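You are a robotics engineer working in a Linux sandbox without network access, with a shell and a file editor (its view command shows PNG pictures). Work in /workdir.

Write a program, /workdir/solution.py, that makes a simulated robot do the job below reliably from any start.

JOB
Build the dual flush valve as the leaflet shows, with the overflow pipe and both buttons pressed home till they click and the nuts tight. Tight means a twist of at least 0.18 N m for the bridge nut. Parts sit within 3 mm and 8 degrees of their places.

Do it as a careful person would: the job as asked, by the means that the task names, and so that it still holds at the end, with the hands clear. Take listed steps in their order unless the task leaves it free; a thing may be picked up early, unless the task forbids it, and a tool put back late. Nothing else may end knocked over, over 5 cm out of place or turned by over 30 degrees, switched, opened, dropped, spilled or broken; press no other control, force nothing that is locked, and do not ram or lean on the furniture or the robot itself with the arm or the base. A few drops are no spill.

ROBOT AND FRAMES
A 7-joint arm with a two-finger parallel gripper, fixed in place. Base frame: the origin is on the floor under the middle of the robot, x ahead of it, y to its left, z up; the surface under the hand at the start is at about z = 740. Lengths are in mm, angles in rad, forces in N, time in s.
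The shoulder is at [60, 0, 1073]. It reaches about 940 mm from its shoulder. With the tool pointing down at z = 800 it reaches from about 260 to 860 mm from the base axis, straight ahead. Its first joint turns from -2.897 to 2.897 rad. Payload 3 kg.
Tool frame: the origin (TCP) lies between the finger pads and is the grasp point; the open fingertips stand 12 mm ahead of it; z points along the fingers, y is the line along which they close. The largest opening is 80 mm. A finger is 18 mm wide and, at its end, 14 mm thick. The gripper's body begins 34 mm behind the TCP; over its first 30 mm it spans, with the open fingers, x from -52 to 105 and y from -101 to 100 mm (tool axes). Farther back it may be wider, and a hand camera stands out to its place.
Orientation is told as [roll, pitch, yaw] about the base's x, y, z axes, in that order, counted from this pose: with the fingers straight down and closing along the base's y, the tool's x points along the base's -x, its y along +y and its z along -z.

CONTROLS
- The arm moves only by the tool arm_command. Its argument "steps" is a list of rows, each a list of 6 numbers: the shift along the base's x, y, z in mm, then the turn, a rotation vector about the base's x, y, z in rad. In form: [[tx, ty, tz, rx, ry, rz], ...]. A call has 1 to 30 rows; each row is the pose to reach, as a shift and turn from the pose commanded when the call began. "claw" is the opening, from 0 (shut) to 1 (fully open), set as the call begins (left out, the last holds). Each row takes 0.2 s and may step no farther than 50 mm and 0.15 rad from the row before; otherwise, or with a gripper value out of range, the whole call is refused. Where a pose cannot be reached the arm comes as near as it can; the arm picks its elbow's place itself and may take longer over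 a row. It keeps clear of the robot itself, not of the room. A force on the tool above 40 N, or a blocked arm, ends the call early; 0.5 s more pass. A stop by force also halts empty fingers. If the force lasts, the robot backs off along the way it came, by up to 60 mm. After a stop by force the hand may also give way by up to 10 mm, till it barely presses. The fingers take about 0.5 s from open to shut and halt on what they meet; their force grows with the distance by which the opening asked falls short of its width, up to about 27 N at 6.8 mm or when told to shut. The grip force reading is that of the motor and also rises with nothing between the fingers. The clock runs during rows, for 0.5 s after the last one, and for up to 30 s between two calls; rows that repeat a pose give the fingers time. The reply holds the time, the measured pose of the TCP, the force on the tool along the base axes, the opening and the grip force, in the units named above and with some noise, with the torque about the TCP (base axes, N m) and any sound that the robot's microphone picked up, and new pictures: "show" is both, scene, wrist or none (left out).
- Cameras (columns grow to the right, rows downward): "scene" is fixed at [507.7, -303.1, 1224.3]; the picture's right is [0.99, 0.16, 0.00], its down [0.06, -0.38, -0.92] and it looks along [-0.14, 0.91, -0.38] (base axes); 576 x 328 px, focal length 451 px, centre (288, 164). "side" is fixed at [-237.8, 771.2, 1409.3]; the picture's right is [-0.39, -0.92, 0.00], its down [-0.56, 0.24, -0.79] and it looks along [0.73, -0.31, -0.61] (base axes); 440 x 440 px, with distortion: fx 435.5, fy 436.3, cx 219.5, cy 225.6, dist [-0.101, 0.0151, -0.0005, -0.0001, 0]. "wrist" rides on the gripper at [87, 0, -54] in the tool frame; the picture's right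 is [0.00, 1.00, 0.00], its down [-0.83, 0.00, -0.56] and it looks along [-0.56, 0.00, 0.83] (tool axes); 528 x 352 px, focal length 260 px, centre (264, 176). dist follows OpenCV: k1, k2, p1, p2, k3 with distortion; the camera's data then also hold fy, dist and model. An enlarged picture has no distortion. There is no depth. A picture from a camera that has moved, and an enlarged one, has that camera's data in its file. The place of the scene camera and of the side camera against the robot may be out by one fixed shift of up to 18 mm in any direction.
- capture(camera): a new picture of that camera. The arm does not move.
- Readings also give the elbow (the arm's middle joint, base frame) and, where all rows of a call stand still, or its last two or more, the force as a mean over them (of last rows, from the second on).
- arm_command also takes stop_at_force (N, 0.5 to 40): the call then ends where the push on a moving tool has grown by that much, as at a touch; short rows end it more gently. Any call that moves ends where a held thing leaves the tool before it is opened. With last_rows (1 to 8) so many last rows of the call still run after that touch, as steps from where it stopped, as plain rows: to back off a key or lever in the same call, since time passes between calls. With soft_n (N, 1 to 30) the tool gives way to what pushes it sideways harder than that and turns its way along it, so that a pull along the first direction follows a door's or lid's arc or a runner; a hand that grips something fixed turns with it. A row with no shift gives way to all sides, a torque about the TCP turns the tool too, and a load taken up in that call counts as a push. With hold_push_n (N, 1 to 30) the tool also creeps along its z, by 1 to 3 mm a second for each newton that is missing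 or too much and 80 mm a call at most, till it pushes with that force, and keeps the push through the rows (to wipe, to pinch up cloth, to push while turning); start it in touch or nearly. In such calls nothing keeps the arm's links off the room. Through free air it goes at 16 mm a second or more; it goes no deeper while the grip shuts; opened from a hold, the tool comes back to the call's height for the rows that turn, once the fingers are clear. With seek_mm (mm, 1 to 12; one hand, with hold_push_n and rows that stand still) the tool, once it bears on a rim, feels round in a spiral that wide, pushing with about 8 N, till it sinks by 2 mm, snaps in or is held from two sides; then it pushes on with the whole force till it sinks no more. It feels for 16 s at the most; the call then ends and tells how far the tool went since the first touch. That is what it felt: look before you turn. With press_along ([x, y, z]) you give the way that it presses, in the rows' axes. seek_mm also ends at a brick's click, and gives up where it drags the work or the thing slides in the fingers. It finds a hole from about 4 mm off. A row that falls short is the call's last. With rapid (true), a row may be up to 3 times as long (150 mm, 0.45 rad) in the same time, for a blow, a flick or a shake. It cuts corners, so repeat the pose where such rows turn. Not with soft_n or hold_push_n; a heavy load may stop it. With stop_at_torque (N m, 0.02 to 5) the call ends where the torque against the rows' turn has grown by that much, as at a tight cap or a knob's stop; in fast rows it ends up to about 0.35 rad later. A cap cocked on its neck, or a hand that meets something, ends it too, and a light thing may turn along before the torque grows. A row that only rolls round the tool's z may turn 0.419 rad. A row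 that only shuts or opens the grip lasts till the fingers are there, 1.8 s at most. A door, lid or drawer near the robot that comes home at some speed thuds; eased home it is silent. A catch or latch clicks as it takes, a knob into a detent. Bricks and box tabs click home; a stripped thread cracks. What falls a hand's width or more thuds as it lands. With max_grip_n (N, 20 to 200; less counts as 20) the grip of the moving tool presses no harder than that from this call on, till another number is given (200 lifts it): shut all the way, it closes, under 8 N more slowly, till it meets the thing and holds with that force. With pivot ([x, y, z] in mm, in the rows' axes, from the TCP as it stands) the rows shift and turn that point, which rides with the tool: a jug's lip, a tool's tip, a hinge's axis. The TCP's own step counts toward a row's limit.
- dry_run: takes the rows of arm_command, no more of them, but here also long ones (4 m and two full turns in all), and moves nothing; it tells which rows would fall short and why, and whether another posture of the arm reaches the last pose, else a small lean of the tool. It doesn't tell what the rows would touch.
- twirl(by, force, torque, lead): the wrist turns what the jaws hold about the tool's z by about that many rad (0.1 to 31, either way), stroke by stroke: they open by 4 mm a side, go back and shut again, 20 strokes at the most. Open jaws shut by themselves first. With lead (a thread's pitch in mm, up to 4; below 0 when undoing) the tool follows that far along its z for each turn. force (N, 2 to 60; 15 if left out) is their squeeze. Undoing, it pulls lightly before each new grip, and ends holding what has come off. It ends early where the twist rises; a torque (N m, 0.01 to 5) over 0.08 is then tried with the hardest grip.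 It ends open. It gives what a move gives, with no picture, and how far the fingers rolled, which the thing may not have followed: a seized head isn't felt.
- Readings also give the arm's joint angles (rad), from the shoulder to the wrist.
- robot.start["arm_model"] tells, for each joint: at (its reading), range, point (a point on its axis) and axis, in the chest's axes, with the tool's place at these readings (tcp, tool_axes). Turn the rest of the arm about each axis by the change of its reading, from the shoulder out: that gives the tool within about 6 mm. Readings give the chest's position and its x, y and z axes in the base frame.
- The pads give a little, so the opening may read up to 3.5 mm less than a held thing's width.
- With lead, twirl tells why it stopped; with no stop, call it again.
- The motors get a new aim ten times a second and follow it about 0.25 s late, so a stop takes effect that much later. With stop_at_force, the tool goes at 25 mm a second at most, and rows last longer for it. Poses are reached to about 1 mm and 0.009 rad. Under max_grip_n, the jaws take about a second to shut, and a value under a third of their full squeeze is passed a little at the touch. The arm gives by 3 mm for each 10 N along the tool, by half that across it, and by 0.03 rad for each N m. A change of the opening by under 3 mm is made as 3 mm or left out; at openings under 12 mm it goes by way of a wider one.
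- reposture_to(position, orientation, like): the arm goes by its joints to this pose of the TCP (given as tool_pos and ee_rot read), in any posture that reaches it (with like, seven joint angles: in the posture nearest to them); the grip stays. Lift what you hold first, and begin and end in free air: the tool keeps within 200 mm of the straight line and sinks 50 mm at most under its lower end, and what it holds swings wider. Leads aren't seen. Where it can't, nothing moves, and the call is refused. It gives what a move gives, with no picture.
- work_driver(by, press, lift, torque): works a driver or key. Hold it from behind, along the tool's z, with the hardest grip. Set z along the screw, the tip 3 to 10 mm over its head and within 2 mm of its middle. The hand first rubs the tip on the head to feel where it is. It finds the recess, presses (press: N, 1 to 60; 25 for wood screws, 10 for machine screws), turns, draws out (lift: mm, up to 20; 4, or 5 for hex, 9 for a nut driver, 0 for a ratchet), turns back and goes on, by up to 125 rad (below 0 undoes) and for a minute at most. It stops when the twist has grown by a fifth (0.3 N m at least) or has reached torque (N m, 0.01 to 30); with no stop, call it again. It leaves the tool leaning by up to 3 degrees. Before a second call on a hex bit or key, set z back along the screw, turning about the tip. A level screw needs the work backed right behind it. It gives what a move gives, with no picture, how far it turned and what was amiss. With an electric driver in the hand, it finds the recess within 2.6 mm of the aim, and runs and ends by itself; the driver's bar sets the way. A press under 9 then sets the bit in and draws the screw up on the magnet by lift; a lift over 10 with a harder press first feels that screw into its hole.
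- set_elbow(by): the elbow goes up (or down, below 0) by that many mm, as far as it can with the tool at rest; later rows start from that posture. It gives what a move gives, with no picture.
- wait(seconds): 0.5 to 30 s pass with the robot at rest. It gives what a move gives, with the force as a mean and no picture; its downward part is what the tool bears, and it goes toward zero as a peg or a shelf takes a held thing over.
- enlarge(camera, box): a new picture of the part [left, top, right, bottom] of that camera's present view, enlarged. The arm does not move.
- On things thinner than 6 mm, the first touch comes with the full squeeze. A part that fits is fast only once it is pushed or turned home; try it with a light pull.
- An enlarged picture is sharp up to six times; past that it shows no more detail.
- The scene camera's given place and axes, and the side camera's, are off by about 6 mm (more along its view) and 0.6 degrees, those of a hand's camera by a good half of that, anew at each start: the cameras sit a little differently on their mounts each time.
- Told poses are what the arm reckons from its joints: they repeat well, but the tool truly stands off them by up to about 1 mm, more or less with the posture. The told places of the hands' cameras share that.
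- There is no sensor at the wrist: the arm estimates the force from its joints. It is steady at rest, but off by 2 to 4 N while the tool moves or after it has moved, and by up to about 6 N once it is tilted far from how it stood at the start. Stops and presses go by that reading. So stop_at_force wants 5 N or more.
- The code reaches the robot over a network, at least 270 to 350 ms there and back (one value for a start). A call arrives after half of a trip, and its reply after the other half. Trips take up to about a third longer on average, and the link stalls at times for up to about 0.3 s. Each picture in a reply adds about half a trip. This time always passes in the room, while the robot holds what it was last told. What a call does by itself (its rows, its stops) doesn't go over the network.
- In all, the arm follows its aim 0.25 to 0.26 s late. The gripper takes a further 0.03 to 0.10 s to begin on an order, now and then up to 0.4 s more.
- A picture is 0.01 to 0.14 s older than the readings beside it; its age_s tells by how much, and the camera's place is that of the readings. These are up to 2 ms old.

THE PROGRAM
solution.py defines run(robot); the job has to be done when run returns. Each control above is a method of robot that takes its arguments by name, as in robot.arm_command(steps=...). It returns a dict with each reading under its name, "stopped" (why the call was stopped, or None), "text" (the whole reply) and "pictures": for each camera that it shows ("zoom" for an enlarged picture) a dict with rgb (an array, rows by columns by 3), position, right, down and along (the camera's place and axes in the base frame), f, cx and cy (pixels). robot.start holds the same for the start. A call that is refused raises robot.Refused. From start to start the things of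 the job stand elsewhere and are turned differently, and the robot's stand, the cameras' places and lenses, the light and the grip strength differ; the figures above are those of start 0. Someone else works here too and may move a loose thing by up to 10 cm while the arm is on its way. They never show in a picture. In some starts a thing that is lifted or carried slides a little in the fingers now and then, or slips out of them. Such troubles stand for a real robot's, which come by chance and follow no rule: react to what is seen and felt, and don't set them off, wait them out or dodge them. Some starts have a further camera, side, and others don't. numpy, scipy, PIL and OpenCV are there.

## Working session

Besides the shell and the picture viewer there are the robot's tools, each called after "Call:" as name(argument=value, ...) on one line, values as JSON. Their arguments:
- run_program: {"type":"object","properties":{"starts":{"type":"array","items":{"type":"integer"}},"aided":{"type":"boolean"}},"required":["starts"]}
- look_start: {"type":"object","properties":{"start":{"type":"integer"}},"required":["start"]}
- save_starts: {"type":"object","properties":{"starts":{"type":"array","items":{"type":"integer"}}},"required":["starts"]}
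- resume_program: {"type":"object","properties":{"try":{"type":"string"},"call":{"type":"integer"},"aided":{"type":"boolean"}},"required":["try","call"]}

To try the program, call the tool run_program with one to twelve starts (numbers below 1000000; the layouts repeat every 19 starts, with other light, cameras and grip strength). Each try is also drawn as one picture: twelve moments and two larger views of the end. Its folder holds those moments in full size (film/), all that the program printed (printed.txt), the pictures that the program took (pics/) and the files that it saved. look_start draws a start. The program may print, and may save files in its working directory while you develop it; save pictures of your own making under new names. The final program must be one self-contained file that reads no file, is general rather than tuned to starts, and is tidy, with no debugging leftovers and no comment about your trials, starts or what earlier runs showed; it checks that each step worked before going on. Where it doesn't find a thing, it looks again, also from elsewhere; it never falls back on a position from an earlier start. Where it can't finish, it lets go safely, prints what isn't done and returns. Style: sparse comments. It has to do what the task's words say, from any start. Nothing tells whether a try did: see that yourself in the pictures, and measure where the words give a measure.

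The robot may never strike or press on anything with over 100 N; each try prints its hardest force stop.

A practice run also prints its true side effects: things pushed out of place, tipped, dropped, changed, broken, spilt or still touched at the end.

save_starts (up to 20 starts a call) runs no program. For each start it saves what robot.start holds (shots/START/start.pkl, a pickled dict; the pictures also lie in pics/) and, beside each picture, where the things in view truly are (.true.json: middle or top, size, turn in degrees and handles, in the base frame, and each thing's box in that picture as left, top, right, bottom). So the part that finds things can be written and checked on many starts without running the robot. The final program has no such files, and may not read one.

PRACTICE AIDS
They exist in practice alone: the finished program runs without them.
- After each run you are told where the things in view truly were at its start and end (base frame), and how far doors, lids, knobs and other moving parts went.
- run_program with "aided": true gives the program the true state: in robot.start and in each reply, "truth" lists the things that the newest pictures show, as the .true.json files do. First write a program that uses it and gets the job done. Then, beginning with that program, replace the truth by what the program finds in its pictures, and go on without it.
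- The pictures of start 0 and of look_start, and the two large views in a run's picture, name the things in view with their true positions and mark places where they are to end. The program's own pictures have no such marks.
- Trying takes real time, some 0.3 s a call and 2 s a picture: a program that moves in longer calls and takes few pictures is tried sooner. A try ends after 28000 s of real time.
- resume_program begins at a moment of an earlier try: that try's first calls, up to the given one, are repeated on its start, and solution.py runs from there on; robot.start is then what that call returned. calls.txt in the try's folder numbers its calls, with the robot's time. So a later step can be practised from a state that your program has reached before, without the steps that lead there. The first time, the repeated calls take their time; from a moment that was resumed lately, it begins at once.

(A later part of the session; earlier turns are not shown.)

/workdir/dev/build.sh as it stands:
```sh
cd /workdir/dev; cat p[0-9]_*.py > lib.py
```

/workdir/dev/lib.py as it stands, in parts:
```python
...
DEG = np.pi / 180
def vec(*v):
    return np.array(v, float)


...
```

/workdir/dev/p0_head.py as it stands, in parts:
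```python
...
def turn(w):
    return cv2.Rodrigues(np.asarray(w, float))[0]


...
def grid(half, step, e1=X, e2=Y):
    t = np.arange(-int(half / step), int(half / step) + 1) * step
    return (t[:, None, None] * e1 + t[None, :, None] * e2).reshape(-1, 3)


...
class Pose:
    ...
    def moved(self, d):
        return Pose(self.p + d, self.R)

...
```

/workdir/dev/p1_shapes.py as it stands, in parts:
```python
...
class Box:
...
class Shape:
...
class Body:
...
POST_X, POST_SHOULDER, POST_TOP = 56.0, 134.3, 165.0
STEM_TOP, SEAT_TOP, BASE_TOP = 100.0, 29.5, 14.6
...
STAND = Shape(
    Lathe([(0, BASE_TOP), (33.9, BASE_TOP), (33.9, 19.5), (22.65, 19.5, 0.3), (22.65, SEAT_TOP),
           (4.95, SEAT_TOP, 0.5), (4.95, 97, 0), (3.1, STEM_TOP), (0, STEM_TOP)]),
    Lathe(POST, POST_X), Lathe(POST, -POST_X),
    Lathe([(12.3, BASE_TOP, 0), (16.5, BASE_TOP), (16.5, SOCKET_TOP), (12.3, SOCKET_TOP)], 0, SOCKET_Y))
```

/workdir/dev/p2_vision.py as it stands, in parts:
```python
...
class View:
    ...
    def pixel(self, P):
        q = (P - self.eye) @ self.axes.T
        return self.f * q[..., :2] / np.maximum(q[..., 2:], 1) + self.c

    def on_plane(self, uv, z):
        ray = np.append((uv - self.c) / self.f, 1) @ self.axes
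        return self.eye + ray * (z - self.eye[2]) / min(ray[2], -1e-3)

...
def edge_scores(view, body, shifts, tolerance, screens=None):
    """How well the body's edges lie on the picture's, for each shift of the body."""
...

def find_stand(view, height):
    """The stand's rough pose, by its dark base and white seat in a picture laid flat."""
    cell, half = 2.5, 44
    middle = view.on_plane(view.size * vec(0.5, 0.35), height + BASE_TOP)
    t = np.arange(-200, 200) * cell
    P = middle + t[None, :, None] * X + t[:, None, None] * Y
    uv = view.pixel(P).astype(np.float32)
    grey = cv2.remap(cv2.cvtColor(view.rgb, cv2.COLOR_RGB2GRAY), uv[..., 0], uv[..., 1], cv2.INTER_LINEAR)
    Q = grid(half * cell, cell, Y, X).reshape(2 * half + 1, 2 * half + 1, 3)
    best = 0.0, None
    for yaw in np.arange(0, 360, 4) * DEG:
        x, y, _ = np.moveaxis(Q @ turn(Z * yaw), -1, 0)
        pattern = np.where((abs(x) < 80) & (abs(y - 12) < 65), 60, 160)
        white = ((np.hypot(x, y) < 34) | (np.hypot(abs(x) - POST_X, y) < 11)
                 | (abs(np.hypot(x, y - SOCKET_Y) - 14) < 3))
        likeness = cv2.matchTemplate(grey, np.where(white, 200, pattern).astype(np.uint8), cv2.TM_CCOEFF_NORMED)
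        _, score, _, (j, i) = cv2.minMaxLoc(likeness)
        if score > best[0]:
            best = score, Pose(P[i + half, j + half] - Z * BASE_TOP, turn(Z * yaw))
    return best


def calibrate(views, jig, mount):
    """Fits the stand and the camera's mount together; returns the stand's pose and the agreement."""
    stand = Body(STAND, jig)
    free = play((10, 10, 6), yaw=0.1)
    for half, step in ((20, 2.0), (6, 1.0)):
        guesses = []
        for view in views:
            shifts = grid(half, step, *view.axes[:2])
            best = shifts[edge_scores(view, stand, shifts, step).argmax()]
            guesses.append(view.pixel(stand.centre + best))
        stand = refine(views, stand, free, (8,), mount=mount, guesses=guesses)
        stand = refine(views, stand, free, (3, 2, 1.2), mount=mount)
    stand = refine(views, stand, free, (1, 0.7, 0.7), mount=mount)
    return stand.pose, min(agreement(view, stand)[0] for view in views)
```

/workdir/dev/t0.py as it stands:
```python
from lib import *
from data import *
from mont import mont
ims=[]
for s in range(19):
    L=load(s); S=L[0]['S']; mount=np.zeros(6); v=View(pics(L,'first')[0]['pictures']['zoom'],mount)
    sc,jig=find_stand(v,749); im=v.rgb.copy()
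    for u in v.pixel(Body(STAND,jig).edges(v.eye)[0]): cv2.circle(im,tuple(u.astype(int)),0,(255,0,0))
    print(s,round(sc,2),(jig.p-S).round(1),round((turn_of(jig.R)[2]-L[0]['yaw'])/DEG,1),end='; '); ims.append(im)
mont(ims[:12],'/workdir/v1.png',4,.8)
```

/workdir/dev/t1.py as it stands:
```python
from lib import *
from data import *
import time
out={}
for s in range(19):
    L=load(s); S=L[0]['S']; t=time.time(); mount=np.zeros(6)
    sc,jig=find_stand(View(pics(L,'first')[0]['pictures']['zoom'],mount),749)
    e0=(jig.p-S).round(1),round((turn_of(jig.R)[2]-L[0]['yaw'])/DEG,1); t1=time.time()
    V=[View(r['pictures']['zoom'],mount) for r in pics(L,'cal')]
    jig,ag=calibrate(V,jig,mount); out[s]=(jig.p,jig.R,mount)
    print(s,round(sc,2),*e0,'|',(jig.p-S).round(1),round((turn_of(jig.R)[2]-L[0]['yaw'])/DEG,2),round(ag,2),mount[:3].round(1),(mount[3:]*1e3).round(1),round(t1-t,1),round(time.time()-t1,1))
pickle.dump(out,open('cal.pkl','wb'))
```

View /workdir/v1.png

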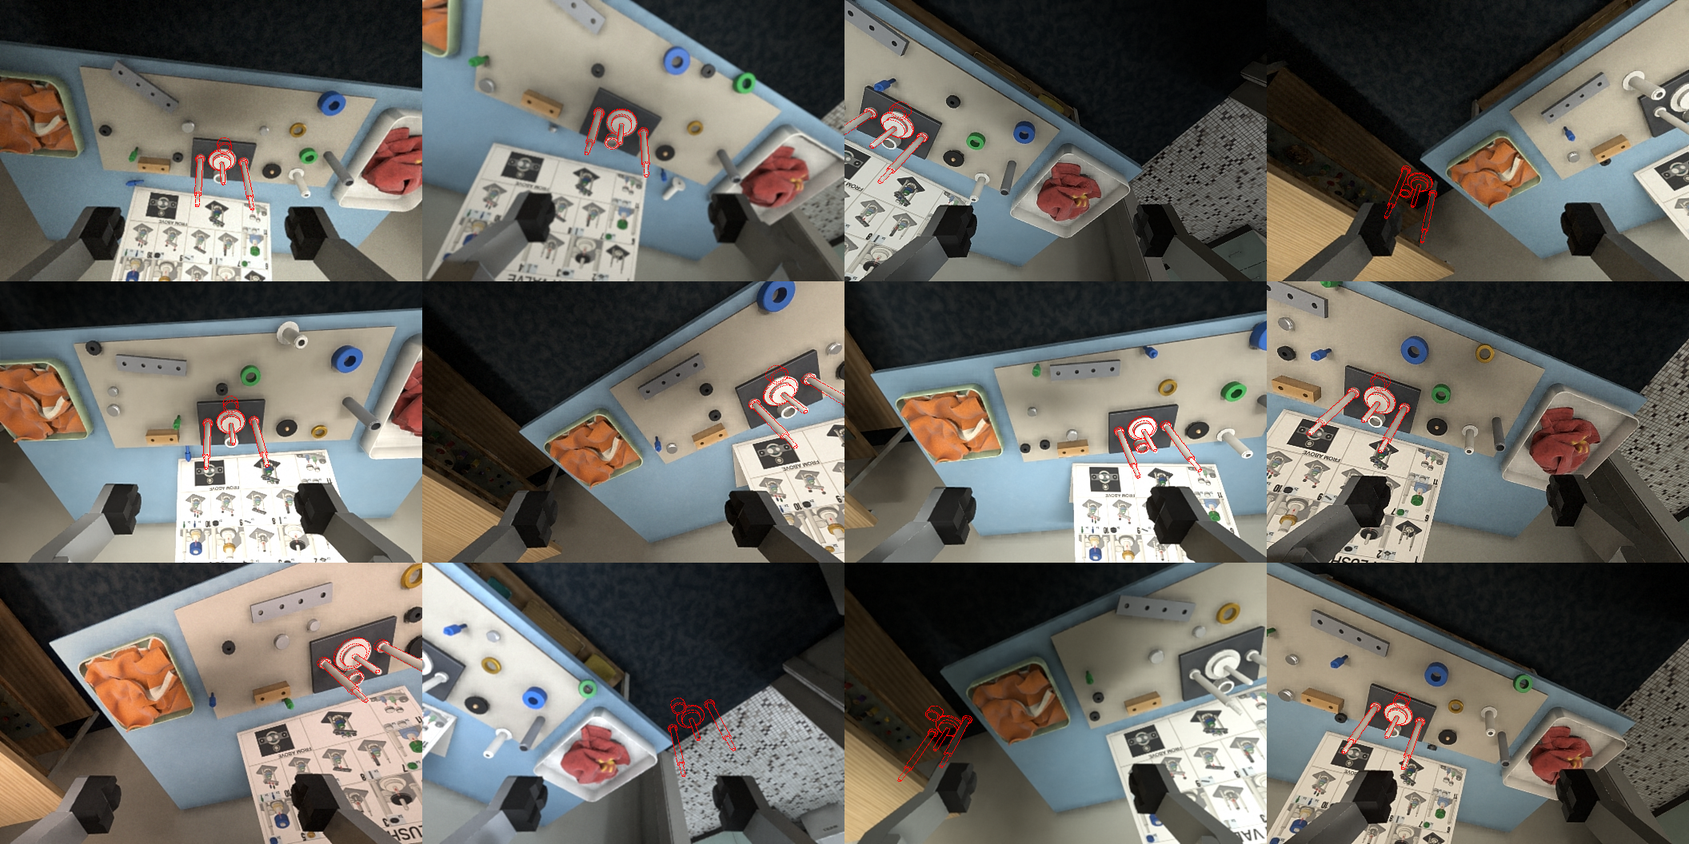

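```bash
cd /workdir/dev; cat >> p1_shapes.py <<'E'
BASE = Box((-80, 80), (-53, 77), (0, BASE_TOP))
WHOLE_STAND = Shape(*STAND.pieces, BASE, gap=5)
E
python3 - <<'E'
s=open('p2_vision.py').read()
a=s.index('def find_stand'); b=s.index('def calibrate')
s=s[:a]+'''def find_stand(view, height):
    """The stand's rough pose: its dark base and white seat propose places, its edges decide."""
    cell, half = 2.5, 36
    t = np.arange(-240, 240) * cell
    P = view.on_plane(view.size * vec(0.5, 0.35), height + BASE_TOP) + t[None, :, None] * X + t[:, None, None] * Y
    uv = view.pixel(P).astype(np.float32)
    grey = cv2.remap(cv2.cvtColor(view.rgb, cv2.COLOR_RGB2GRAY), uv[..., 0], uv[..., 1], cv2.INTER_LINEAR)
    Q = grid(half * cell, cell, Y, X).reshape(2 * half + 1, 2 * half + 1, 3)
    proposals = []
    for yaw in np.arange(0, 180, 5) * DEG:
        x, y, _ = np.moveaxis(Q @ turn(Z * yaw), -1, 0)
        pattern = np.where((abs(x) < 80) & (abs(y) < 60), 60, 150)
        pattern[(np.hypot(x, y) < 34) | (np.hypot(abs(x) - POST_X, y) < 11)] = 210
        likeness = cv2.matchTemplate(grey, pattern.astype(np.uint8), cv2.TM_CCOEFF_NORMED)
        for _ in range(2):
            _, score, _, (j, i) = cv2.minMaxLoc(likeness)
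            proposals.append((score, P[i + half, j + half] - Z * BASE_TOP, yaw))
            cv2.circle(likeness, (j, i), half, 0, -1)
    best = 0.0, None
    shifts = grid(14, 2)
    for _, p, yaw in sorted(proposals, key=lambda c: -c[0])[:12]:
        for flip in (0, np.pi):
            stand = Body(WHOLE_STAND, Pose(p, turn(Z * (yaw + flip))))
            scores = edge_scores(view, stand, shifts, 2.5)
            if scores.max() > best[0]:
                best = scores.max(), stand.pose.moved(shifts[scores.argmax()])
    return best


'''+s[b:]
open('p2_vision.py','w').write(s)
E
sh build.sh; time python3 t0.py; sed -i "s/sc,jig=find_stand.*/sc=0; rs=np.random.RandomState(s); jig=Pose(S+rs.randn(3)*[5,5,0],turn(Z*(L[0]['yaw']+rs.uniform(-.06,.06))))/" t1.py; python3 t1.py
```

```text
0 0.59 [ 3.  -1.7  0. ] -0.0; 1 0.57 [-0.6 -5.3  0. ] -0.0; 2 0.59 [1.7 7.4 0. ] -0.0; 3 0.19 [ 553.6 -712.8    0. ] 20.0; 4 0.6 [0.6 5.5 0. ] -0.0; 5 0.6 [1.5 7.1 0. ] -0.0; 6 0.61 [-4.1  4.8  0. ] -0.0; 7 0.62 [-6.3 -4.3  0. ] -0.0; 8 0.57 [ 0.  -6.1  0. ] -0.0; 9 0.17 [-95.8 525.7   0. ] -80.0; 10 0.54 [0.4 0.4 0. ] -0.0; 11 0.62 [ 2.  -0.5  0. ] -0.0; 12 0.62 [ 0.2 -7.7  0. ] -0.0; 13 0.48 [0.3 1.8 0. ] -0.0; 14 0.41 [5.8 1.3 0. ] -0.0; 15 0.59 [ 0.8 -2.2  0. ] -0.0; 16 0.64 [-1.8  0.5  0. ] -0.0; 17 0.18 [ 432.9 -577.6    0. ] -10.0; 18 0.14 [-250.9  305.5    0. ] 210.0; 0 0 [8.8 2.  0. ] -0.5 | [-0.2 -0.3 -0.2] 0.09 0.74 [ 3.  -0.8  1.2] [ 4.1  1.2 -1.7] 0.0 1.1
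1 0 [ 8.1 -3.1  0. ] -0.7 | [-0.4  0.  -0.3] -0.15 0.72 [ 1.1  3.5 -3.3] [-3.1 -1.1 -1.1] 0.0 1.0
2 0 [-2.1 -0.3  0. ] -0.5 | [1.2 0.7 0.5] -0.09 0.76 [ 1.  -0.9 -0.9] [ 0.6 -5.3  7.3] 0.0 1.1
3 0 [8.9 2.2 0. ] 2.7 | [-0.   0.1 -0.2] 0.18 0.74 [-1.7 -0.   1.3] [-4.8 -0.1  0. ] 0.0 1.0
4 0 [0.3 2.5 0. ] 3.3 | [ 0.8  0.  -0.1] -0.08 0.77 [-2.4  0.1 -3.4] [ 3.8 -5.1  6.2] 0.0 1.0
5 0 [ 2.2 -1.7  0. ] 1.8 | [1.1 0.6 0.6] 0.04 0.75 [-4.3 -0.5  5.4] [ 1.2  3.2 -0.8] 0.0 1.0
6 0 [-1.6  3.6  0. ] 0.2 | [-0.2 -0.2 -0.1] -0.05 0.78 [-2.2  1.5  7.3] [ 1.3 -3.1  4.5] 0.0 1.0
7 0 [ 8.5 -2.3  0. ] 0.0 | [-0.1  0.4 -0.8] -0.01 0.75 [ 5.6  6.6 -0.8] [ 1.1 -2.2  6.5] 0.0 1.0
8 0 [0.5 5.5 0. ] 0.2 | [-0.2 -1.2 -0.2] 0.16 0.71 [ 1.4 -0.4  6.9] [3.8 9.5 0.5] 0.0 1.1
9 0 [ 0.  -1.4  0. ] -2.5 | [1.  0.5 0.2] -0.17 0.75 [ 1.9 -2.8  4.5] [ 2.7 -0.9  3.4] 0.0 1.1
10 0 [6.7 3.6 0. ] -2.1 | [ 0.3  1.  -0.8] -0.0 0.72 [ 2.1 -0.7 -3.1] [-6.3 -5.4 -2.1] 0.0 1.1
11 0 [ 8.7 -1.4  0. ] -3.3 | [ 0.1  0.2 -0.1] 0.26 0.76 [-0.3 -1.3  0.7] [ 0.7  6.4 -1.3] 0.0 1.0
12 0 [ 2.4 -3.4  0. ] -3.3 | [-0.2 -0.8  0. ] -0.07 0.74 [ 3.7 -0.8 -0. ] [-2.7 -0.1 -0.2] 0.0 1.0
13 0 [-3.6  3.8  0. ] 0.7 | [ 1.3 -0.4 -0. ] -0.42 0.77 [-3.2  1.  -0.6] [2.2 0.3 8.5] 0.0 1.0
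14 0 [7.8 0.4 0. ] 0.1 | [ 0.3 -0.2 -0. ] -0.03 0.75 [ 0.2 -2.4 -1.1] [ 1.2  1.6 -5.6] 0.0 1.0
15 0 [-1.6  1.7  0. ] -1.5 | [ 0.3  0.1 -1. ] -0.2 0.76 [ 3.7 -0.8 -3.3] [-0.5 -5.3 -0.6] 0.0 1.0
16 0 [ 0.6 -7.6  0. ] -1.0 | [ 0.  -0.8 -0.8] -0.16 0.7 [-0.9 -0.3  0.3] [ 0.6 -1.1 -0.6] 0.0 1.0
17 0 [ 1.4 -9.3  0. ] 0.9 | [-0.5  0.3 -0.5] -0.11 0.74 [ 0.5  0.6 -4. ] [-2.3 -3.1  5.6] 0.0 1.0
18 0 [ 0.4 11.   0. ] 2.4 | [-0.1 -0.  -0.9] 0.11 0.66 [2.  0.4 1. ] [ 2.6 -2.6 -0.5] 0.0 1.0
real	0m9.054s
user	0m9.088s
sys	0m0.188s
```

```bash
cd /workdir; ls; ls dev; cat dev/p0_head.py dev/p1_shapes.py
```

```text
dev
pics
runs
shots
solution.py
start0
tab.py
v1.png
v2.png
__pycache__
arm0.py
base0.py
build.sh
cal.pkl
data.py
lib.py
m1.py
m2.py
measure.py
mont.py
p0_head.py
p1_shapes.py
p2_vision.py
stand.pkl
t0.py
t1.py
"""Builds the dual flush valve. Lengths are in mm, angles in rad, forces in N."""
from dataclasses import dataclass
from itertools import product

import cv2
import numpy as np
from scipy.spatial.transform import Rotation

X, Y, Z = np.eye(3)
DEG = np.pi / 180


def vec(*v):
    return np.array(v, float)


def norm(v):
    return float(np.linalg.norm(v))


def unit(v):
    return v / max(norm(v), 1e-9)


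def turn(w):
    return cv2.Rodrigues(np.asarray(w, float))[0]


def turn_of(R):
    return Rotation.from_matrix(R).as_rotvec()


def angle(a, b):
    return float(np.arctan2(norm(np.cross(a, b)), a @ b))


def swing(a, b):
    """The shortest turn that takes direction a to direction b."""
    n = np.cross(a, b)
    if norm(n) < 1e-8:
        n = np.cross(a, X if abs(a[0]) < 0.9 else Y)
    return unit(n) * angle(a, b)


def level(v):
    return v * vec(1, 1, 0)


def heading(a):
    return vec(np.cos(a), np.sin(a), 0)


def grid(half, step, e1=X, e2=Y):
    t = np.arange(-int(half / step), int(half / step) + 1) * step
    return (t[:, None, None] * e1 + t[None, :, None] * e2).reshape(-1, 3)


@dataclass
class Pose:
    p: np.ndarray
    R: np.ndarray

    def out(self, P):
        return np.asarray(P, float) @ self.R.T + self.p

    def into(self, P):
        return (np.asarray(P, float) - self.p) @ self.R

    def __mul__(self, other):
        return Pose(self.out(other.p), self.R @ other.R)

    def inverse(self):
        return Pose(-self.p @ self.R, self.R.T)

    def moved(self, d):
        return Pose(self.p + d, self.R)

    def turned(self, w, about):
        T = turn(w)
        return Pose(about + T @ (self.p - about), T @ self.R)

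    @property
    def axis(self):
        return self.R[:, 2]


def at(x, y, z, yaw=0.0):
    return Pose(vec(x, y, z), turn(Z * yaw))


# ---------------------------------------------------------------- shapes

class Lathe:
    """A solid of revolution; a third number in a profile point weighs its rim as an edge."""

    CELL = 0.2

    def __init__(self, profile, x=0.0, y=0.0):
        self.origin = vec(x, y, 0)
        self.rz = np.array([p[:2] for p in profile], float)
        self.radius = self.rz[:, 0].max()
        self.lo = self.origin + vec(-self.radius, -self.radius, self.rz[:, 1].min())
        self.hi = self.origin + vec(self.radius, self.radius, self.rz[:, 1].max())
        cells = np.round((self.rz - [0, self.lo[2] - 1]) / self.CELL).astype(np.int32)
        solid = np.zeros(cells.max(0)[::-1] + 6, np.uint8)
        self.solid = cv2.erode(cv2.fillPoly(solid, [cells], 1), np.ones((3, 3))) > 0
        self.rims = [(p[0], p[1], p[2] if len(p) > 2 else 1) for p in profile if p[0] > 0]
        walls = [(a, b) for a, b in zip(self.rz, self.rz[1:]) if b[1] > a[1]]
        self.walls = walls
        self.drums = np.array([(max(a[0], b[0]), a[1], b[1]) for a, b in walls])

    def inside(self, P):
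        P = P - self.origin
        i = np.clip((P[..., 2] - self.lo[2] + 1) / self.CELL + 0.5, 0, self.solid.shape[0] - 1)
        j = np.minimum(np.hypot(P[..., 0], P[..., 1]) / self.CELL + 0.5, self.solid.shape[1] - 1)
        return self.solid[i.astype(int), j.astype(int)]

    def distance(self, P):
        P = P - self.origin
        r, z0, z1 = self.drums.T
        dr = np.hypot(P[:, 0], P[:, 1])[:, None] - r
        dz = np.maximum(z0 - P[:, 2:], P[:, 2:] - z1)
        return (np.hypot(dr.clip(0), dz.clip(0)) + np.maximum(dr, dz).clip(None, 0)).min(1)

    def ring(self, r, z, gap):
        n = max(12, int(2 * np.pi * r / gap))
        a = np.arange(n) * 2 * np.pi / n
        return np.c_[r * np.cos(a), r * np.sin(a), np.full(n, z)] + self.origin

    def skin(self, gap):
        rings = [self.ring(*(a + t * (b - a)), gap) for a, b in self.walls
                 for t in np.linspace(0, 1, 2 + int((b[1] - a[1]) / gap))]
        return np.vstack(rings)

    def edges(self, eye, gap):
        rows = []
        for r, z, weight in self.rims:
            if weight:
                P = self.ring(r, z, gap)
                rows.append(np.c_[P, np.cross(Z, P - self.origin) / r, np.full(len(P), weight)])
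        e = eye - self.origin
        for (r0, z0), (r1, z1) in self.walls:
            k = (r0 + (r1 - r0) / (z1 - z0) * (e[2] - z0)) / max(np.hypot(e[0], e[1]), 1e-6)
            if abs(k) < 1 and z1 - z0 > 2.5:
                for side in (1, -1):
                    out = heading(np.arctan2(e[1], e[0]) + side * np.arccos(k))
                    ends = self.origin + r0 * out + z0 * Z, self.origin + r1 * out + z1 * Z
                    rows.append(line_samples(*ends, gap))
        return np.vstack(rows)


class Box:
    def __init__(self, xs, ys, zs):
        self.lo, self.hi = np.sort(np.array([xs, ys, zs], float), 1).T
        self.corners = np.array(list(product(*zip(self.lo, self.hi))))

    def inside(self, P):
        return ((P > self.lo + 0.2) & (P < self.hi - 0.2)).all(-1)

    def distance(self, P):
        d = np.maximum(self.lo - P, P - self.hi)
        return np.linalg.norm(d.clip(0), axis=1) + d.max(1).clip(None, 0)

    def skin(self, gap):
        axes = [np.linspace(a, b, 2 + int((b - a) / gap)) for a, b in zip(self.lo, self.hi)]
        P = np.stack(np.meshgrid(*axes), -1).reshape(-1, 3)
        return P[~self.inside(P)]

    def edges(self, eye, gap):
        c = self.corners
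        return np.vstack([line_samples(c[i], c[i | k], gap)
                          for i in range(8) for k in (1, 2, 4) if not i & k])


class Hole(Lathe):
    """The rim of a hole in a level face."""

    def __init__(self, r, x, y, z):
        super().__init__([(r, z, 2)], x, y)

    def distance(self, P):
        return np.full(len(P), np.inf)

    def skin(self, gap):
        return np.zeros((0, 3))


def line_samples(a, b, gap):
    n = max(1, round(norm(b - a) / gap))
    t = (np.arange(n)[:, None] + 0.5) / n
    return np.c_[a + t * (b - a), np.tile(unit(b - a), (n, 1)), np.ones(n)]


RAY_STEPS = np.r_[np.arange(0.5, 6, 0.5), np.arange(6, 30, 1.5), np.arange(30, 200, 4)]


class Shape:
    def __init__(self, *pieces, gap=2.5):
        self.pieces, self.gap = pieces, gap
        self.lo = np.min([p.lo for p in pieces], 0)
        self.hi = np.max([p.hi for p in pieces], 0)
        self.middle = (self.lo + self.hi) / 2
        self.reach = norm(self.hi - self.lo) / 2
        self.round = len(pieces) == 1 and isinstance(pieces[0], Lathe)
        self.points = np.vstack([p.skin(max(gap, self.reach / 12)) for p in pieces])
        self.known_edges = {}

    def distance(self, P):
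        return np.min([p.distance(P) for p in self.pieces], 0)

    def hides(self, P, eye):
        """Which of the points this shape hides from the eye, all in its own frame."""
        d = eye - P
        d /= np.linalg.norm(d, axis=1)[:, None]
        start = (((self.middle - P) * d).sum(1) - self.reach).clip(0)
        steps = RAY_STEPS[RAY_STEPS < 2 * self.reach]
        Q = P[:, None] + (start[:, None] + steps)[..., None] * d[:, None]
        return np.any([p.inside(Q).any(1) for p in self.pieces], 0)

    def seen_edges(self, eye):
        E = np.vstack([p.edges(eye, self.gap) for p in self.pieces])
        return E[~self.hides(E[:, :3], eye)]

    def edges(self, eye):
        """Points, tangents and weights of the edges that show from the eye."""
        if not self.round:
            E = self.seen_edges(eye)
            return E[:, :3], E[:, 3:6], E[:, 6]
        d = eye - self.middle
        key = round(np.arctan2(d[2], np.hypot(d[0], d[1])) / 0.04), round(np.log(norm(d)) / 0.2)
        if key not in self.known_edges:
            way = vec(np.cos(key[0] * 0.04), 0, np.sin(key[0] * 0.04))
            self.known_edges[key] = self.seen_edges(self.middle + np.exp(key[1] * 0.2) * way)
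        E, T = self.known_edges[key], turn(Z * np.arctan2(d[1], d[0])).T
        return E[:, :3] @ T, E[:, 3:6] @ T, E[:, 6]


@dataclass
class Body:
    shape: Shape
    pose: Pose

    @property
    def centre(self):
        return self.pose.out(self.shape.middle)

    @property
    def points(self):
        return self.pose.out(self.shape.points)

    def distance(self, P):
        return self.shape.distance(self.pose.into(P))

    def hides(self, P, eye):
        return self.shape.hides(self.pose.into(P), self.pose.into(eye))

    def edges(self, eye):
        P, T, weight = self.shape.edges(self.pose.into(eye))
        return self.pose.out(P), T @ self.pose.R.T, weight


def centred(shape, centre, R):
    return Body(shape, Pose(centre - R @ shape.middle, R))


# The jig's frame: origin on the board under the stem, x along the bridge, y to the pipe's socket.
POST_X, POST_SHOULDER, POST_TOP = 56.0, 134.3, 165.0
STEM_TOP, SEAT_TOP, BASE_TOP = 100.0, 29.5, 14.6
SOCKET_Y, SOCKET_TOP = 52.0, 33.6
TABLE_TOP = -9.0
POST = [(0, BASE_TOP), (11, BASE_TOP), (11, 21.5), (7, 21.5, 0.5), (7, POST_SHOULDER),
        (3.9, POST_SHOULDER, 0.3), (3.9, 164, 0), (3, POST_TOP), (0, POST_TOP)]
STAND = Shape(
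    Lathe([(0, BASE_TOP), (33.9, BASE_TOP), (33.9, 19.5), (22.65, 19.5, 0.3), (22.65, SEAT_TOP),
           (4.95, SEAT_TOP, 0.5), (4.95, 97, 0), (3.1, STEM_TOP), (0, STEM_TOP)]),
    Lathe(POST, POST_X), Lathe(POST, -POST_X),
    Lathe([(12.3, BASE_TOP, 0), (16.5, BASE_TOP), (16.5, SOCKET_TOP), (12.3, SOCKET_TOP)], 0, SOCKET_Y))
BASE = Box((-80, 80), (-53, 77), (0, BASE_TOP))
WHOLE_STAND = Shape(*STAND.pieces, BASE, gap=5)
```

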